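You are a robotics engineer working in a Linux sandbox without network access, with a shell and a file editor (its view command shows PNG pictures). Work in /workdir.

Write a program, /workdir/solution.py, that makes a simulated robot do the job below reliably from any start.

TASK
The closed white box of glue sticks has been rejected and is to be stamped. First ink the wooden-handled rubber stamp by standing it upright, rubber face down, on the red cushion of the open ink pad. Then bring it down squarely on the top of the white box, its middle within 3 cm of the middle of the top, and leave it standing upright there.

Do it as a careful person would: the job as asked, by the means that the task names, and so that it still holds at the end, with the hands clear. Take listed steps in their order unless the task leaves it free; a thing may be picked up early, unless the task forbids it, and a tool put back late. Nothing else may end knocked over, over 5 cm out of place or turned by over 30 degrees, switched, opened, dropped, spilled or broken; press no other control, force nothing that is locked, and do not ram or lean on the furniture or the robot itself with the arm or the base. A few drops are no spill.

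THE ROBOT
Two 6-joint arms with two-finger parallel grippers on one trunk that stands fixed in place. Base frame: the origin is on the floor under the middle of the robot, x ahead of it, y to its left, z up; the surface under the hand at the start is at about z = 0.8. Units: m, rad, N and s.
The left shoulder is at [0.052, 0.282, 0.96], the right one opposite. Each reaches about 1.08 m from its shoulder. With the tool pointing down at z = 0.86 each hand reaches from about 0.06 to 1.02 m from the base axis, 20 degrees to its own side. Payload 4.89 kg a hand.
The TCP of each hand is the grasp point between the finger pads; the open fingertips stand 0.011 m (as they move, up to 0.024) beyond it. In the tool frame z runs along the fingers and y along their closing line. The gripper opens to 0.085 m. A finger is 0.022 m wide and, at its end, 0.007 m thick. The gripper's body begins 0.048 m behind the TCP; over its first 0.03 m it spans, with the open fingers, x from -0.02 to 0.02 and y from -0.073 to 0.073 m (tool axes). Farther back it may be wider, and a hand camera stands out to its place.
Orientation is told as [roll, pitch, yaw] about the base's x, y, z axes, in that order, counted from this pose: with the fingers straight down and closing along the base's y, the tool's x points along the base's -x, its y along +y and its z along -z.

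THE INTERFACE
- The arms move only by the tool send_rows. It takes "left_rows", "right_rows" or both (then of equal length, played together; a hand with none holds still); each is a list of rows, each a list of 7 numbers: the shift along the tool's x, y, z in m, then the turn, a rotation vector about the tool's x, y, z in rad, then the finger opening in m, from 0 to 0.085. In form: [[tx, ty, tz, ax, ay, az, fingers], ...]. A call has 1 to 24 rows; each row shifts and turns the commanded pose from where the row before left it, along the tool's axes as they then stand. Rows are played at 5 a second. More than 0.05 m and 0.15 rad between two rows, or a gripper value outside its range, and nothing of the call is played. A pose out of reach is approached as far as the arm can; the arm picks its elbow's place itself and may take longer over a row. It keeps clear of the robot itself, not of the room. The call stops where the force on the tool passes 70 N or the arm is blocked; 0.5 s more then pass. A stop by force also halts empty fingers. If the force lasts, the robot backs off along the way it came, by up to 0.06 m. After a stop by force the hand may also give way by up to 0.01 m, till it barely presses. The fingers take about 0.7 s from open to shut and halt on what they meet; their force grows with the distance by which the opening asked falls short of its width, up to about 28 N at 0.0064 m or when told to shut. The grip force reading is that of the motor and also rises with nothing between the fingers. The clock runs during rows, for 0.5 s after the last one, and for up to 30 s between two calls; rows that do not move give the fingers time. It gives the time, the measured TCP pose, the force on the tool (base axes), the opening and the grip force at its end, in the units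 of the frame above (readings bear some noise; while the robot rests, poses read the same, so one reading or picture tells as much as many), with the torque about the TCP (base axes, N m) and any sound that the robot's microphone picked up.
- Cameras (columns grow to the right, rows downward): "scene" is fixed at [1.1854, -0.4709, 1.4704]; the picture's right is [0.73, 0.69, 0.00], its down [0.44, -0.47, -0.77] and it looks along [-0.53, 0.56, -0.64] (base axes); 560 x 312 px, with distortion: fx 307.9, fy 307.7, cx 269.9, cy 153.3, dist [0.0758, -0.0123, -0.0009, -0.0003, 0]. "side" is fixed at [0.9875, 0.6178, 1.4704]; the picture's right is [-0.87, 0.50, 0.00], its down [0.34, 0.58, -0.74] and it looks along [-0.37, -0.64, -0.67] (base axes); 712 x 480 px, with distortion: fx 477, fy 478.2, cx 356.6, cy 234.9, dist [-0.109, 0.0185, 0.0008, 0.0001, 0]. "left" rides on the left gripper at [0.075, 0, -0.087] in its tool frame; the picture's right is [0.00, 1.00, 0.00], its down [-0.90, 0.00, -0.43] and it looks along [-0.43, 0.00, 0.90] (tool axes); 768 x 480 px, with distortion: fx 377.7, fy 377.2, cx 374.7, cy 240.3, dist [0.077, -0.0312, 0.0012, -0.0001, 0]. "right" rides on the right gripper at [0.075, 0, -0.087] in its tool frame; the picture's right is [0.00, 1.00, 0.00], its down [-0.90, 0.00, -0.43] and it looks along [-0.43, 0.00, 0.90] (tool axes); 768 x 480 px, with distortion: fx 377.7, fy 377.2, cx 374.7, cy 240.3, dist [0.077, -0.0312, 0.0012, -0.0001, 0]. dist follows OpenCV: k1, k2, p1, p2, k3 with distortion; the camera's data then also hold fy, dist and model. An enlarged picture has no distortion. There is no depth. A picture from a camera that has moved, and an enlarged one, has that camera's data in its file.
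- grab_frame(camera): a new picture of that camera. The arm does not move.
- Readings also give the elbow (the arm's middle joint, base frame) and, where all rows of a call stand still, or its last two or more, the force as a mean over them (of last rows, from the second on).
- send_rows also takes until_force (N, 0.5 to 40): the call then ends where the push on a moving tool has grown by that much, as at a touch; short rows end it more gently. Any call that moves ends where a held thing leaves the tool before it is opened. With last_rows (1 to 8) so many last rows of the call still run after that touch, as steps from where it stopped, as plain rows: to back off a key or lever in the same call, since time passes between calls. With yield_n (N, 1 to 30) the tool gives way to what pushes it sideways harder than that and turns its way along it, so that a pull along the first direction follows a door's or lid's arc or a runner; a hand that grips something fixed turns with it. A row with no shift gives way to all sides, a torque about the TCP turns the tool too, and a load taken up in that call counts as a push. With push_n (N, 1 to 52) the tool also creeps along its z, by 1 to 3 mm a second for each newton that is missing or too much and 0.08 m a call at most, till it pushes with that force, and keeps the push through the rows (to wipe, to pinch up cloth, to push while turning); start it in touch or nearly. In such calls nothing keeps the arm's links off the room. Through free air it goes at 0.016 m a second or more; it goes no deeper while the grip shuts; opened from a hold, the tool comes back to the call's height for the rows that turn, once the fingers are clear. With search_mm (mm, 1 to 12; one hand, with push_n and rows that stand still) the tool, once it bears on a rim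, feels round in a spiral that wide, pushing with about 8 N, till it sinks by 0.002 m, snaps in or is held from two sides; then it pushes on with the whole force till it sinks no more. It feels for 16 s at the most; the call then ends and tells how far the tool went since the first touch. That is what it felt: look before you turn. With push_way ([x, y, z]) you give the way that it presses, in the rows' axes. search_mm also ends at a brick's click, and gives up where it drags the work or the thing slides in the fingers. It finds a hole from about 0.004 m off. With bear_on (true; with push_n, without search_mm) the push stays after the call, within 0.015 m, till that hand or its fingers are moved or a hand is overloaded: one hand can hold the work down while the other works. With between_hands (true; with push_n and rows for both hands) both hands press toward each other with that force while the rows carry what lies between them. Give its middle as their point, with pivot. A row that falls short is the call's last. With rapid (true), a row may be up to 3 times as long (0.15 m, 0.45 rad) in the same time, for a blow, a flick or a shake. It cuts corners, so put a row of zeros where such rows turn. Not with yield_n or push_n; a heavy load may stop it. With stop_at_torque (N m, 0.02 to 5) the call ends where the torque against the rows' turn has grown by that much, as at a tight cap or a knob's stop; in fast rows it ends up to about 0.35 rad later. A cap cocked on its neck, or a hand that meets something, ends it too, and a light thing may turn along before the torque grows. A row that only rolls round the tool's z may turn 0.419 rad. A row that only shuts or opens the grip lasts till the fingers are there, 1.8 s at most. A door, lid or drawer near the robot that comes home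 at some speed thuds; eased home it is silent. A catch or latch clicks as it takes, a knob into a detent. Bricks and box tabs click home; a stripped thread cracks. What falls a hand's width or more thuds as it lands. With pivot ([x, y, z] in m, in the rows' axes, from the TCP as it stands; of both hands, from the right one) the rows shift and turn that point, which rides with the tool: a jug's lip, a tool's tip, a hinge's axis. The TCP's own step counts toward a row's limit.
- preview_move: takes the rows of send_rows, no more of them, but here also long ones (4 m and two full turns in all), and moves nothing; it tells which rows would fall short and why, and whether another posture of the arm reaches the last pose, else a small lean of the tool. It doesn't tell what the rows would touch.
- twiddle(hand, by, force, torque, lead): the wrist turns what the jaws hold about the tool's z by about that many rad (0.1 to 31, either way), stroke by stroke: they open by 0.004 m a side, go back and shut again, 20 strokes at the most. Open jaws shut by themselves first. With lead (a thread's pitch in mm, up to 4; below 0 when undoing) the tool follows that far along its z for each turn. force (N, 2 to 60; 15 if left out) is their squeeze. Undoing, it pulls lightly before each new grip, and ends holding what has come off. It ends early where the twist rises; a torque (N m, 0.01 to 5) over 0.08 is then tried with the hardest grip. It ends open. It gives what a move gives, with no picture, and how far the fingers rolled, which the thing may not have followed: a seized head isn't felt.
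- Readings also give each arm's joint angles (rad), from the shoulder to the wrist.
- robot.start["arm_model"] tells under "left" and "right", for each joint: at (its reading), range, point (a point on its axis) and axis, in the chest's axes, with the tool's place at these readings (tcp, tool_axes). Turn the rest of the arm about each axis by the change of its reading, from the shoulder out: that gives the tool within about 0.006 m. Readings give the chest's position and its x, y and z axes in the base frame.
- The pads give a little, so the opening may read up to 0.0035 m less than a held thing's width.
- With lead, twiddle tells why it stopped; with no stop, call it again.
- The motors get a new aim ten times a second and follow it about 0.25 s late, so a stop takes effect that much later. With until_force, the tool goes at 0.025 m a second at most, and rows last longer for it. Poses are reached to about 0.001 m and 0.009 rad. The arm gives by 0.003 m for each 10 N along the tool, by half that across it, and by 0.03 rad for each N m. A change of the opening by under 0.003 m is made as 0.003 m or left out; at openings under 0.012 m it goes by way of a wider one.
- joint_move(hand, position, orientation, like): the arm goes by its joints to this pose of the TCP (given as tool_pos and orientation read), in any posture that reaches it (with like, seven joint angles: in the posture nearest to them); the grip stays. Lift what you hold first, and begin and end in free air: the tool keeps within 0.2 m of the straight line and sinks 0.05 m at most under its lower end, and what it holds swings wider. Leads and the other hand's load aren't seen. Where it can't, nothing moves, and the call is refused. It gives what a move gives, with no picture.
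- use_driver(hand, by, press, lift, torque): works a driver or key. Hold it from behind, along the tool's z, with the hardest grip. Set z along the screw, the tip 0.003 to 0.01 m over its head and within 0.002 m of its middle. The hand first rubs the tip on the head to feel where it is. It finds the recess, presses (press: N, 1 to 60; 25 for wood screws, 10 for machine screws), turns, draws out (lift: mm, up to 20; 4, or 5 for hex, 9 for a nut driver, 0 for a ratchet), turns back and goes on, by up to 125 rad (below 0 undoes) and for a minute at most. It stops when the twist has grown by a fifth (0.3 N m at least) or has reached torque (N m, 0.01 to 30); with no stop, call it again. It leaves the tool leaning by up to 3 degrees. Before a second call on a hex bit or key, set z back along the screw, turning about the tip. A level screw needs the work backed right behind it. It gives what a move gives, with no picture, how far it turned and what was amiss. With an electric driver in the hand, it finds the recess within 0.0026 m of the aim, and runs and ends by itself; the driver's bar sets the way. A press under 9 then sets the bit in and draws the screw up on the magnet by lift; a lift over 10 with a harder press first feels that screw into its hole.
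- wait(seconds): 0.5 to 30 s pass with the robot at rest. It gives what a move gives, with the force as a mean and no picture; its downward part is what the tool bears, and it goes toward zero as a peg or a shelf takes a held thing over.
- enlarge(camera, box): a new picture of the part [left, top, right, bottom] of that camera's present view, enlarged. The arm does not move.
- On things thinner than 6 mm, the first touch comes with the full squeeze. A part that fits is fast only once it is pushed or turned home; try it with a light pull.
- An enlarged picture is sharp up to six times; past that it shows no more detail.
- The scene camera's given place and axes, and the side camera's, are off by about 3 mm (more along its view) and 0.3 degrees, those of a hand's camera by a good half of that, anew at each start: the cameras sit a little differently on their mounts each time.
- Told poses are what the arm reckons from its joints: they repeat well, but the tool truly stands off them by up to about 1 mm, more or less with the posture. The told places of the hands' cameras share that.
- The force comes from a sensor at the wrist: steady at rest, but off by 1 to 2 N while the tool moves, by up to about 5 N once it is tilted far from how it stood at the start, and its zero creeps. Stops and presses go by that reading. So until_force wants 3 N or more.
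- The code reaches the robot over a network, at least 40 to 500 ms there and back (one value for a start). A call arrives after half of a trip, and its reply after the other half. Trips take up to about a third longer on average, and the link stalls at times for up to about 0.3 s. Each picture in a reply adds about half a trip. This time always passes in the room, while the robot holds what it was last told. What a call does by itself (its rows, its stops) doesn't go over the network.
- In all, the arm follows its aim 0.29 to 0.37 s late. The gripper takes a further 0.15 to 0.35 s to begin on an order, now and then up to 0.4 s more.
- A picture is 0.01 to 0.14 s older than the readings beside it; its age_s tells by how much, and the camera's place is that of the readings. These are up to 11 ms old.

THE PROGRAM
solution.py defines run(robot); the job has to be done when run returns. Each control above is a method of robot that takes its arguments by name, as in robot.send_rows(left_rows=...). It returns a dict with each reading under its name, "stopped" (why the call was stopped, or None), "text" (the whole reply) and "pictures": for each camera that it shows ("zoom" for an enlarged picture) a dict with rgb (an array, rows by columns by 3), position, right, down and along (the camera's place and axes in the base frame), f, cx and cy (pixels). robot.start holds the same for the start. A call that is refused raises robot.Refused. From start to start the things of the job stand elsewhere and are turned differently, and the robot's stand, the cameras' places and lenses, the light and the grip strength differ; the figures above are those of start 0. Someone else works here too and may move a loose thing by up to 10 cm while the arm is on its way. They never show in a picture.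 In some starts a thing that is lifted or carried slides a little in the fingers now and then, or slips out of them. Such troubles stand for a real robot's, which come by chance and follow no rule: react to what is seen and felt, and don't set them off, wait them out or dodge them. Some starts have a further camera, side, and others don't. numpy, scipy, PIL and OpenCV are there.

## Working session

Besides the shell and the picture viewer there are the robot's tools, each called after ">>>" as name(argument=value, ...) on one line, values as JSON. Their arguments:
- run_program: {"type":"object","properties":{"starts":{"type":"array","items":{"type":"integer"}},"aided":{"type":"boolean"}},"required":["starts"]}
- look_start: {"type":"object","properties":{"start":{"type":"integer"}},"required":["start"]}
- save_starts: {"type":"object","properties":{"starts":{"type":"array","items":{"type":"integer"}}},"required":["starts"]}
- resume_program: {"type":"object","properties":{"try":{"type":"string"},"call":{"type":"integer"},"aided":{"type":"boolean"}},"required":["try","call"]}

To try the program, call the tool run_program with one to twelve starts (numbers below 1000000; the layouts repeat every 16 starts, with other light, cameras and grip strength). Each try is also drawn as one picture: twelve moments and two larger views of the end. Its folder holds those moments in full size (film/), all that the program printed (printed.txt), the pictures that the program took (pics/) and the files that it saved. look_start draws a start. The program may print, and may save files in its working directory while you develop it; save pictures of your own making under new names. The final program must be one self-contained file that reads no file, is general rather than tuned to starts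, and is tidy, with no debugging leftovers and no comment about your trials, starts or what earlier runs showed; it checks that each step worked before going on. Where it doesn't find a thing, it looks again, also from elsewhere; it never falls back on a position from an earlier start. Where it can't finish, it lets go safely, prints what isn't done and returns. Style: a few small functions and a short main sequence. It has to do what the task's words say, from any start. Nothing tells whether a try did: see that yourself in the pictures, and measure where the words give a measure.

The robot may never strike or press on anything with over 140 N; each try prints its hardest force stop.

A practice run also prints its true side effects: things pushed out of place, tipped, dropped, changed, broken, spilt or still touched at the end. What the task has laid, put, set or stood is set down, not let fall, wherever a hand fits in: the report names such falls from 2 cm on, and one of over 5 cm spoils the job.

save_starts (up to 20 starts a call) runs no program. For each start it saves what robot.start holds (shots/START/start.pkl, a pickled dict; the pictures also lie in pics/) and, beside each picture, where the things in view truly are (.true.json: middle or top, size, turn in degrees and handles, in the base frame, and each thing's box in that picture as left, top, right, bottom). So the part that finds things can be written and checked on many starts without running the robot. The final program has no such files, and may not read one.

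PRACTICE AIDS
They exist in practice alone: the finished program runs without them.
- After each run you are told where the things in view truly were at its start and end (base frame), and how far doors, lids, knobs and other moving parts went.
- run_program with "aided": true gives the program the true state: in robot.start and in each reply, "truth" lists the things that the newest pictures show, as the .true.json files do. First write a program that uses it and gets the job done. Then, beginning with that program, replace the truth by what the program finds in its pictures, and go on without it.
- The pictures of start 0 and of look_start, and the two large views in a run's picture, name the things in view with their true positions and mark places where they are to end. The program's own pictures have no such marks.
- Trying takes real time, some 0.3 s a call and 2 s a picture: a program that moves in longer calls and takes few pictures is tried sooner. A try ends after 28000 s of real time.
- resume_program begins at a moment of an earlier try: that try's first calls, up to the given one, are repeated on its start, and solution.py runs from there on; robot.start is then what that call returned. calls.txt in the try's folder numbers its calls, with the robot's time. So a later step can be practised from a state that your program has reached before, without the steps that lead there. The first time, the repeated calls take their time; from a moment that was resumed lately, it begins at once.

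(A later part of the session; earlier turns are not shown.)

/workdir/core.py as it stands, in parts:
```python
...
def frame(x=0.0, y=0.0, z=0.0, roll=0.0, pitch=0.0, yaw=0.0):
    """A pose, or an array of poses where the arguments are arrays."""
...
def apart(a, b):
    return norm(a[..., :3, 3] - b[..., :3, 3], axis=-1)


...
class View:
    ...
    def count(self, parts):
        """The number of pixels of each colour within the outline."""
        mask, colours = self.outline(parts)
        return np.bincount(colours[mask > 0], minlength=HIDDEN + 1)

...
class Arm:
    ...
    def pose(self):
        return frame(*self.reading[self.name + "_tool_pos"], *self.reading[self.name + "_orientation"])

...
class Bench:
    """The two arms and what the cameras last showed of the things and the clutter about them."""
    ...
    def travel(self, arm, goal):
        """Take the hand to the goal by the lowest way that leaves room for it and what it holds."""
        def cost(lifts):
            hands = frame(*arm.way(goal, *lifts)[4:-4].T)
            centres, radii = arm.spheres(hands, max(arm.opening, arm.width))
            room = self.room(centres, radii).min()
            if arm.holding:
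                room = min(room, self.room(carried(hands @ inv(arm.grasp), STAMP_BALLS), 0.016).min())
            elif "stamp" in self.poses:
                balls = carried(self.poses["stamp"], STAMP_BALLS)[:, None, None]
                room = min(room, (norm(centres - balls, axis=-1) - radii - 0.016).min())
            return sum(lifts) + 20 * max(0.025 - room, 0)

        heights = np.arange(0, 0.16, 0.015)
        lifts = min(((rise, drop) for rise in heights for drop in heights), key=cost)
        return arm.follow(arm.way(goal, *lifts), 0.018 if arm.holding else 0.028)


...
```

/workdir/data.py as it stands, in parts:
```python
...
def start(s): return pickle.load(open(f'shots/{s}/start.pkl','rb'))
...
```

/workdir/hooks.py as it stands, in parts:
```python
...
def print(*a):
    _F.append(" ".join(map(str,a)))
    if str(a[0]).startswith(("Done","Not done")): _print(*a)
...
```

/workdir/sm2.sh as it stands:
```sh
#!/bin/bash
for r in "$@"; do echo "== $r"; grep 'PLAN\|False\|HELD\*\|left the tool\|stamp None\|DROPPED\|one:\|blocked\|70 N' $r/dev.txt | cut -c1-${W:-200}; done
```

```bash
cd /workdir && python - <<'E'
s=open('core.py').read()
def rep(a,b):
    global s
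    assert s.count(a)==1,(s.count(a),a)
    s=s.replace(a,b)
rep('''        lifts = min(((rise, drop) for rise in heights for drop in heights), key=cost)
''','''        climb = max(goal[2, 3] - arm.pose[2, 3], 0) if arm.holding else 0
        lifts = min(product(climb + heights, heights), key=cost)
''')
open('core.py','w').write(s)
E
cat > shift.py <<'E'

# ================= practice only: believe a thing to be up to 10 cm from where it is, as if it had been moved
_s0=Bench.survey
def _survey(self,*needed):
    _s0(self,*needed); _R['ns']=_R.get('ns',0)+1
    if 'rng' not in _R:
        _R['rng']=np.random.default_rng(int(self.robot.start['pictures']['scene']['rgb'].sum())); _R['what']=_R['rng'].choice(['stamp','pad','box','padstamp'],p=[.3,.25,.3,.15])
    w,rng=_R['what'],_R['rng']
    if _R['ns']==(1 if w in('stamp','pad') else 2):
        old=dict(self.poses)
        for _ in range(200):
            a,d=rng.uniform(0,6.283),rng.uniform(0.025,0.1); c=frame(*old[w[:3] if w=='padstamp' else w][:2,3])
            m=frame(d*np.cos(a),d*np.sin(a))@c@frame(yaw=rng.uniform(-.5,.5))@inv(c)
            self.poses=dict(old)
            for n in (('pad','stamp') if w=='padstamp' else (w,)): self.poses[n]=m@old[n]
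            if apart(self.poses['pad'],self.poses['box'])<0.17 or (w in('stamp','pad') and min(apart(self.poses['stamp'],self.poses[n]) for n in('pad','box'))<0.12): continue
            try:
                if _plan0(self,'pad' if _R['ns']==1 else 'box')[2]: break
            except Stuck: pass
        print('SHIFTED',w,'%.3f at %.0f'%(d,np.degrees(a)))
Bench.survey=_survey
E
sed -i "s/    p0=plan$/    p0=g['_plan0']=plan/" hooks.py; sed -i 's/DROPPED/DROPPED\\|SHIFTED/' sm2.sh; cat core.py hooks.py shift.py > solution.py; python -c "import solution"
```

```text
(no output)
```

>>> run_program(starts=[2400,2401,2402,2403,2404,2405,2406,2407,2408,2410,2412,2414], aided=true)

```text
start 2400: the program ran to its end; ended at 117 s after 70 calls; force stops 0; side effects: none; picture: runs/012_start2400/film.png
truly, at the start (base frame, m): rubber stamp middle [0.934, 0.272, 0.839], turned -90.0 degrees; despatch pad top [0.881, 0.063, 0.814], turned 88.0 degrees; inner box middle [0.845, -0.161, 0.83], turned -43.0 degrees
truly, at the end (base frame, m): rubber stamp middle [0.844, -0.162, 0.899], turned -131.0 degrees; despatch pad top [0.881, 0.063, 0.814], turned 88.0 degrees; inner box middle [0.845, -0.161, 0.83], turned -43.0 degrees; glue stick middle [0.832, 0.43, 0.852], turned 66.0 degrees; glue stick middle [0.84, 0.375, 0.852], turned 66.0 degrees; glue stick middle [0.794, 0.54, 0.852], turned 75.0 degrees; glue stick middle [0.849, 0.485, 0.852], turned 27.0 degrees; inner box middle [0.82, -0.45, 0.83], turned -91.0 degrees
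truly, parts that move: boxing table second drawer slides from 0 (shut) to 330 (open) mm: -0 at the start, -0 to -0 on the way, -0 at the end
Done: the stamp is inked and stands on the white box.

start 2401: the program ran to its end; ended at 97 s after 70 calls; force stops 0; side effects: none; picture: runs/012_start2401/film.png
truly, at the start (base frame, m): rubber stamp middle [0.744, 0.169, 0.839], turned -90.0 degrees; despatch pad top [0.78, -0.009, 0.814], turned 126.0 degrees; inner box middle [0.955, -0.083, 0.83], turned 16.0 degrees; inner box middle [0.82, -0.5, 0.83], turned -91.0 degrees; glue stick middle [0.84, 0.325, 0.852], turned 66.0 degrees; glue stick middle [0.832, 0.38, 0.852], turned 66.0 degrees; ink pad middle [0.751, -0.03, 0.808], turned 126.0 degrees; glue stick middle [0.794, 0.49, 0.852], turned 75.0 degrees
truly, at the end (base frame, m): rubber stamp middle [0.952, -0.085, 0.899], turned -74.0 degrees; despatch pad top [0.78, -0.009, 0.814], turned 126.0 degrees; inner box middle [0.955, -0.083, 0.83], turned 16.0 degrees; glue stick middle [0.794, 0.49, 0.852], turned 75.0 degrees; glue stick middle [0.832, 0.38, 0.852], turned 66.0 degrees; glue stick middle [0.84, 0.325, 0.852], turned 66.0 degrees; glue stick middle [0.849, 0.435, 0.852], turned 27.0 degrees; glue stick middle [0.808, 0.545, 0.852], turned 75.0 degrees; inner box middle [0.82, -0.5, 0.83], turned -91.0 degrees
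truly, parts that move: boxing table second drawer slides from 0 (shut) to 330 (open) mm: -0 at the start, -0 to -0 on the way, -0 at the end
Done: the stamp is inked and stands on the white box.

start 2402: the program ran to its end; ended at 117 s after 71 calls; force stops 0; side effects: none; picture: runs/012_start2402/film.png
truly, at the start (base frame, m): rubber stamp middle [0.792, 0.22, 0.839], turned -90.0 degrees; despatch pad top [0.946, 0.062, 0.814], turned -158.0 degrees; inner box middle [0.959, -0.158, 0.83], turned -6.0 degrees; inner box middle [0.77, -0.45, 0.83], turned -91.0 degrees; glue stick middle [0.79, 0.375, 0.852], turned 66.0 degrees; glue stick middle [0.782, 0.43, 0.852], turned 66.0 degrees; glue stick middle [0.799, 0.485, 0.852], turned 27.0 degrees; glue stick middle [0.744, 0.54, 0.852], turned 75.0 degrees
truly, at the end (base frame, m): rubber stamp middle [0.96, -0.157, 0.899], turned 172.0 degrees; despatch pad top [0.946, 0.062, 0.814], turned -158.0 degrees; inner box middle [0.959, -0.158, 0.83], turned -6.0 degrees; glue stick middle [0.79, 0.375, 0.852], turned 66.0 degrees; glue stick middle [0.782, 0.43, 0.852], turned 66.0 degrees; glue stick middle [0.799, 0.485, 0.852], turned 27.0 degrees; glue stick middle [0.744, 0.54, 0.852], turned 75.0 degrees; inner box middle [0.77, -0.45, 0.83], turned -91.0 degrees; glue stick middle [0.758, 0.595, 0.852], turned 75.0 degrees
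truly, parts that move: boxing table second drawer slides from 0 (shut) to 330 (open) mm: -0 at the start, -0 to -0 on the way, -0 at the end
Done: the stamp is inked and stands on the white box.

start 2403: the program ran to its end; ended at 124 s after 70 calls; force stops 0; side effects: none; picture: runs/012_start2403/film.png
truly, at the start (base frame, m): rubber stamp middle [0.904, 0.096, 0.839], turned -90.0 degrees; despatch pad top [0.74, 0.05, 0.814], turned 146.0 degrees; inner box middle [0.913, -0.061, 0.83], turned 145.0 degrees; ink pad middle [0.72, 0.02, 0.808], turned 146.0 degrees; inner box middle [0.82, -0.45, 0.83], turned -91.0 degrees; glue stick middle [0.84, 0.375, 0.852], turned 66.0 degrees; glue stick middle [0.832, 0.43, 0.852], turned 66.0 degrees
truly, at the end (base frame, m): rubber stamp middle [0.908, -0.06, 0.899], turned -32.0 degrees; despatch pad top [0.74, 0.05, 0.814], turned 146.0 degrees; inner box middle [0.913, -0.061, 0.83], turned 145.0 degrees; glue stick middle [0.832, 0.43, 0.852], turned 66.0 degrees; glue stick middle [0.84, 0.375, 0.852], turned 66.0 degrees; glue stick middle [0.794, 0.54, 0.852], turned 75.0 degrees; glue stick middle [0.849, 0.485, 0.852], turned 27.0 degrees; inner box middle [0.82, -0.45, 0.83], turned -91.0 degrees
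truly, parts that move: boxing table second drawer slides from 0 (shut) to 330 (open) mm: -0 at the start, -0 to -0 on the way, -0 at the end
Done: the stamp is inked and stands on the white box.

start 2404: the program ran to its end; ended at 100 s after 71 calls; force stops 0; side effects: none; picture: runs/012_start2404/film.png
truly, at the start (base frame, m): rubber stamp middle [1.05, 0.133, 0.839], turned -90.0 degrees; despatch pad top [0.888, 0.096, 0.814], turned -62.0 degrees; inner box middle [0.969, -0.173, 0.83], turned 150.0 degrees; glue stick middle [0.89, 0.375, 0.852], turned 66.0 degrees; glue stick middle [0.882, 0.43, 0.852], turned 66.0 degrees
truly, at the end (base frame, m): rubber stamp middle [0.967, -0.17, 0.899], turned -119.0 degrees; despatch pad top [0.888, 0.096, 0.814], turned -62.0 degrees; inner box middle [0.969, -0.173, 0.83], turned 150.0 degrees; glue stick middle [0.882, 0.43, 0.852], turned 66.0 degrees; glue stick middle [0.89, 0.375, 0.852], turned 66.0 degrees; glue stick middle [0.844, 0.54, 0.852], turned 75.0 degrees; inner box middle [0.87, -0.45, 0.83], turned -91.0 degrees
truly, parts that move: boxing table second drawer slides from 0 (shut) to 330 (open) mm: -0 at the start, -0 to -0 on the way, -0 at the end
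Done: the stamp is inked and stands on the white box.

start 2405: the program ran to its end; ended at 110 s after 71 calls; force stops 0; side effects: none; picture: runs/012_start2405/film.png
truly, at the start (base frame, m): rubber stamp middle [0.68, 0.107, 0.839], turned -90.0 degrees; despatch pad top [0.67, -0.101, 0.814], turned 10.0 degrees; inner box middle [0.832, -0.151, 0.83], turned 17.0 degrees; ink pad middle [0.663, -0.065, 0.808], turned 10.0 degrees; inner box middle [0.77, -0.45, 0.83], turned -91.0 degrees; glue stick middle [0.79, 0.375, 0.852], turned 66.0 degrees; glue stick middle [0.782, 0.43, 0.852], turned 66.0 degrees
truly, at the end (base frame, m): rubber stamp middle [0.832, -0.159, 0.899], turned -167.0 degrees; despatch pad top [0.67, -0.101, 0.814], turned 10.0 degrees; inner box middle [0.832, -0.151, 0.83], turned 17.0 degrees; glue stick middle [0.79, 0.375, 0.852], turned 66.0 degrees; glue stick middle [0.782, 0.43, 0.852], turned 66.0 degrees; glue stick middle [0.799, 0.485, 0.852], turned 27.0 degrees; glue stick middle [0.744, 0.54, 0.852], turned 75.0 degrees; inner box middle [0.77, -0.45, 0.83], turned -91.0 degrees; glue stick middle [0.758, 0.595, 0.852], turned 75.0 degrees
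truly, parts that move: boxing table second drawer slides from 0 (shut) to 330 (open) mm: -0 at the start, -0 to -0 on the way, -0 at the end
Done: the stamp is inked and stands on the white box.

start 2406: the program ran to its end; ended at 88 s after 60 calls; force stops 0; side effects: none; picture: runs/012_start2406/film.png
truly, at the start (base frame, m): rubber stamp middle [1.026, 0.164, 0.839], turned -90.0 degrees; despatch pad top [0.873, 0.07, 0.814], turned -131.0 degrees; inner box middle [0.951, -0.172, 0.83], turned -157.0 degrees; glue stick middle [0.84, 0.325, 0.852], turned 66.0 degrees; glue stick middle [0.832, 0.38, 0.852], turned 66.0 degrees; glue stick middle [0.794, 0.49, 0.852], turned 75.0 degrees; glue stick middle [0.849, 0.435, 0.852], turned 27.0 degrees; glue stick middle [0.808, 0.545, 0.852], turned 75.0 degrees
truly, at the end (base frame, m): rubber stamp middle [0.952, -0.172, 0.899], turned -157.0 degrees; despatch pad top [0.873, 0.07, 0.814], turned -131.0 degrees; inner box middle [0.951, -0.172, 0.83], turned -157.0 degrees; glue stick middle [0.832, 0.38, 0.852], turned 66.0 degrees; glue stick middle [0.794, 0.49, 0.852], turned 75.0 degrees; glue stick middle [0.84, 0.325, 0.852], turned 66.0 degrees; glue stick middle [0.849, 0.435, 0.852], turned 27.0 degrees; glue stick middle [0.808, 0.545, 0.852], turned 75.0 degrees; inner box middle [0.82, -0.5, 0.83], turned -91.0 degrees
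truly, parts that move: boxing table second drawer slides from 0 (shut) to 330 (open) mm: -0 at the start, -0 to -0 on the way, -0 at the end
Done: the stamp is inked and stands on the white box.

start 2407: the program ran to its end; ended at 102 s after 71 calls; force stops 0; side effects: none; picture: runs/012_start2407/film.png
truly, at the start (base frame, m): rubber stamp middle [0.761, 0.13, 0.839], turned -90.0 degrees; despatch pad top [0.829, -0.013, 0.814], turned 72.0 degrees; inner box middle [0.993, -0.112, 0.83], turned 3.0 degrees; inner box middle [0.82, -0.45, 0.83], turned -91.0 degrees; glue stick middle [0.84, 0.375, 0.852], turned 66.0 degrees; glue stick middle [0.832, 0.43, 0.852], turned 66.0 degrees; glue stick middle [0.849, 0.485, 0.852], turned 27.0 degrees; glue stick middle [0.794, 0.54, 0.852], turned 75.0 degrees; inner box middle [0.82, -0.62, 0.83], turned -89.0 degrees; ink pad middle [0.795, -0.002, 0.808], turned 72.0 degrees; glue stick middle [0.808, 0.595, 0.852], turned 75.0 degrees
truly, at the end (base frame, m): rubber stamp middle [0.993, -0.112, 0.899], turned -84.0 degrees; despatch pad top [0.83, -0.013, 0.814], turned 72.0 degrees; inner box middle [0.993, -0.112, 0.83], turned 3.0 degrees; glue stick middle [0.84, 0.375, 0.852], turned 66.0 degrees; glue stick middle [0.832, 0.43, 0.852], turned 66.0 degrees; glue stick middle [0.794, 0.54, 0.852], turned 75.0 degrees; inner box middle [0.82, -0.45, 0.83], turned -91.0 degrees; glue stick middle [0.849, 0.485, 0.852], turned 27.0 degrees
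truly, parts that move: boxing table second drawer slides from 0 (shut) to 330 (open) mm: -0 at the start, -0 to -0 on the way, -0 at the end
Done: the stamp is inked and stands on the white box.

start 2408: the program ran to its end; ended at 116 s after 71 calls; force stops 0; side effects: none; picture: runs/012_start2408/film.png
truly, at the start (base frame, m): rubber stamp middle [0.956, 0.242, 0.839], turned -90.0 degrees; despatch pad top [0.737, 0.126, 0.814], turned 41.0 degrees; inner box middle [1.002, -0.156, 0.83], turned 39.0 degrees; ink pad middle [0.713, 0.153, 0.808], turned 41.0 degrees; glue stick middle [0.84, 0.375, 0.852], turned 66.0 degrees; glue stick middle [0.832, 0.43, 0.852], turned 66.0 degrees; glue stick middle [0.849, 0.485, 0.852], turned 27.0 degrees; glue stick middle [0.794, 0.54, 0.852], turned 75.0 degrees; glue stick middle [0.808, 0.595, 0.852], turned 75.0 degrees
truly, at the end (base frame, m): rubber stamp middle [1.001, -0.158, 0.899], turned -140.0 degrees; despatch pad top [0.737, 0.126, 0.814], turned 41.0 degrees; inner box middle [1.002, -0.156, 0.83], turned 39.0 degrees; glue stick middle [0.832, 0.43, 0.852], turned 66.0 degrees; glue stick middle [0.84, 0.375, 0.852], turned 66.0 degrees; glue stick middle [0.794, 0.54, 0.852], turned 75.0 degrees; inner box middle [0.82, -0.45, 0.83], turned -91.0 degrees; glue stick middle [0.849, 0.485, 0.852], turned 27.0 degrees
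truly, parts that move: boxing table second drawer slides from 0 (shut) to 330 (open) mm: -0 at the start, -0 to -0 on the way, -0 at the end
Done: the stamp is inked and stands on the white box.

start 2410: the program ran to its end; ended at 99 s after 70 calls; force stops 0; side effects: none; picture: runs/012_start2410/film.png
truly, at the start (base frame, m): rubber stamp middle [1.088, 0.215, 0.839], turned -90.0 degrees; despatch pad top [0.956, 0.022, 0.814], turned -65.0 degrees; inner box middle [0.987, -0.141, 0.83], turned -161.0 degrees; glue stick middle [0.89, 0.375, 0.852], turned 66.0 degrees; glue stick middle [0.882, 0.43, 0.852], turned 66.0 degrees; inner box middle [0.87, -0.45, 0.83], turned -91.0 degrees
truly, at the end (base frame, m): rubber stamp middle [0.986, -0.144, 0.899], turned -69.0 degrees; despatch pad top [0.956, 0.022, 0.814], turned -65.0 degrees; inner box middle [0.987, -0.141, 0.83], turned -161.0 degrees; glue stick middle [0.882, 0.43, 0.852], turned 66.0 degrees; glue stick middle [0.89, 0.375, 0.852], turned 66.0 degrees; glue stick middle [0.844, 0.54, 0.852], turned 75.0 degrees; inner box middle [0.87, -0.45, 0.83], turned -91.0 degrees
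truly, parts that move: boxing table second drawer slides from 0 (shut) to 330 (open) mm: -0 at the start, -0 to -0 on the way, -0 at the end
Done: the stamp is inked and stands on the white box.

start 2412: the program ran to its end; ended at 150 s after 88 calls; force stops 0; side effects: none; picture: runs/012_start2412/film.png
truly, at the start (base frame, m): rubber stamp middle [0.897, 0.213, 0.839], turned -90.0 degrees; despatch pad top [1.091, 0.181, 0.814], turned 107.0 degrees; inner box middle [0.958, -0.147, 0.83], turned -86.0 degrees; glue stick middle [0.89, 0.375, 0.852], turned 66.0 degrees; glue stick middle [0.882, 0.43, 0.852], turned 66.0 degrees; inner box middle [0.87, -0.45, 0.83], turned -91.0 degrees
truly, at the end (base frame, m): rubber stamp middle [0.945, -0.14, 0.899], turned -86.0 degrees; despatch pad top [1.091, 0.181, 0.814], turned 107.0 degrees; inner box middle [0.958, -0.147, 0.83], turned -86.0 degrees; glue stick middle [0.882, 0.43, 0.852], turned 66.0 degrees; glue stick middle [0.89, 0.375, 0.852], turned 66.0 degrees; glue stick middle [0.844, 0.54, 0.852], turned 75.0 degrees; inner box middle [0.87, -0.45, 0.83], turned -91.0 degrees
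truly, parts that move: boxing table second drawer slides from 0 (shut) to 330 (open) mm: -0 at the start, -0 to -0 on the way, -0 at the end
Done: the stamp is inked and stands on the white box.

start 2414: the program ran to its end; ended at 108 s after 70 calls; force stops 0; side effects: none; picture: runs/012_start2414/film.png
truly, at the start (base frame, m): rubber stamp middle [0.943, 0.245, 0.839], turned -90.0 degrees; despatch pad top [0.809, 0.18, 0.814], turned 140.0 degrees; inner box middle [1.003, 0.036, 0.83], turned -75.0 degrees; glue stick middle [0.89, 0.375, 0.852], turned 66.0 degrees; glue stick middle [0.882, 0.43, 0.852], turned 66.0 degrees; ink pad middle [0.786, 0.152, 0.808], turned 140.0 degrees; glue stick middle [0.844, 0.54, 0.852], turned 75.0 degrees; glue stick middle [0.898, 0.485, 0.852], turned 27.0 degrees; glue stick middle [0.858, 0.595, 0.852], turned 75.0 degrees
truly, at the end (base frame, m): rubber stamp middle [1.005, 0.039, 0.899], turned -74.0 degrees; despatch pad top [0.809, 0.18, 0.814], turned 140.0 degrees; inner box middle [1.003, 0.036, 0.83], turned -75.0 degrees; glue stick middle [0.882, 0.43, 0.852], turned 66.0 degrees; glue stick middle [0.89, 0.375, 0.852], turned 66.0 degrees; glue stick middle [0.844, 0.54, 0.852], turned 75.0 degrees; inner box middle [0.87, -0.45, 0.83], turned -91.0 degrees
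truly, parts that move: boxing table second drawer slides from 0 (shut) to 330 (open) mm: -0 at the start, -0 to -0 on the way, -0 at the end
Done: the stamp is inked and stands on the white box.
```

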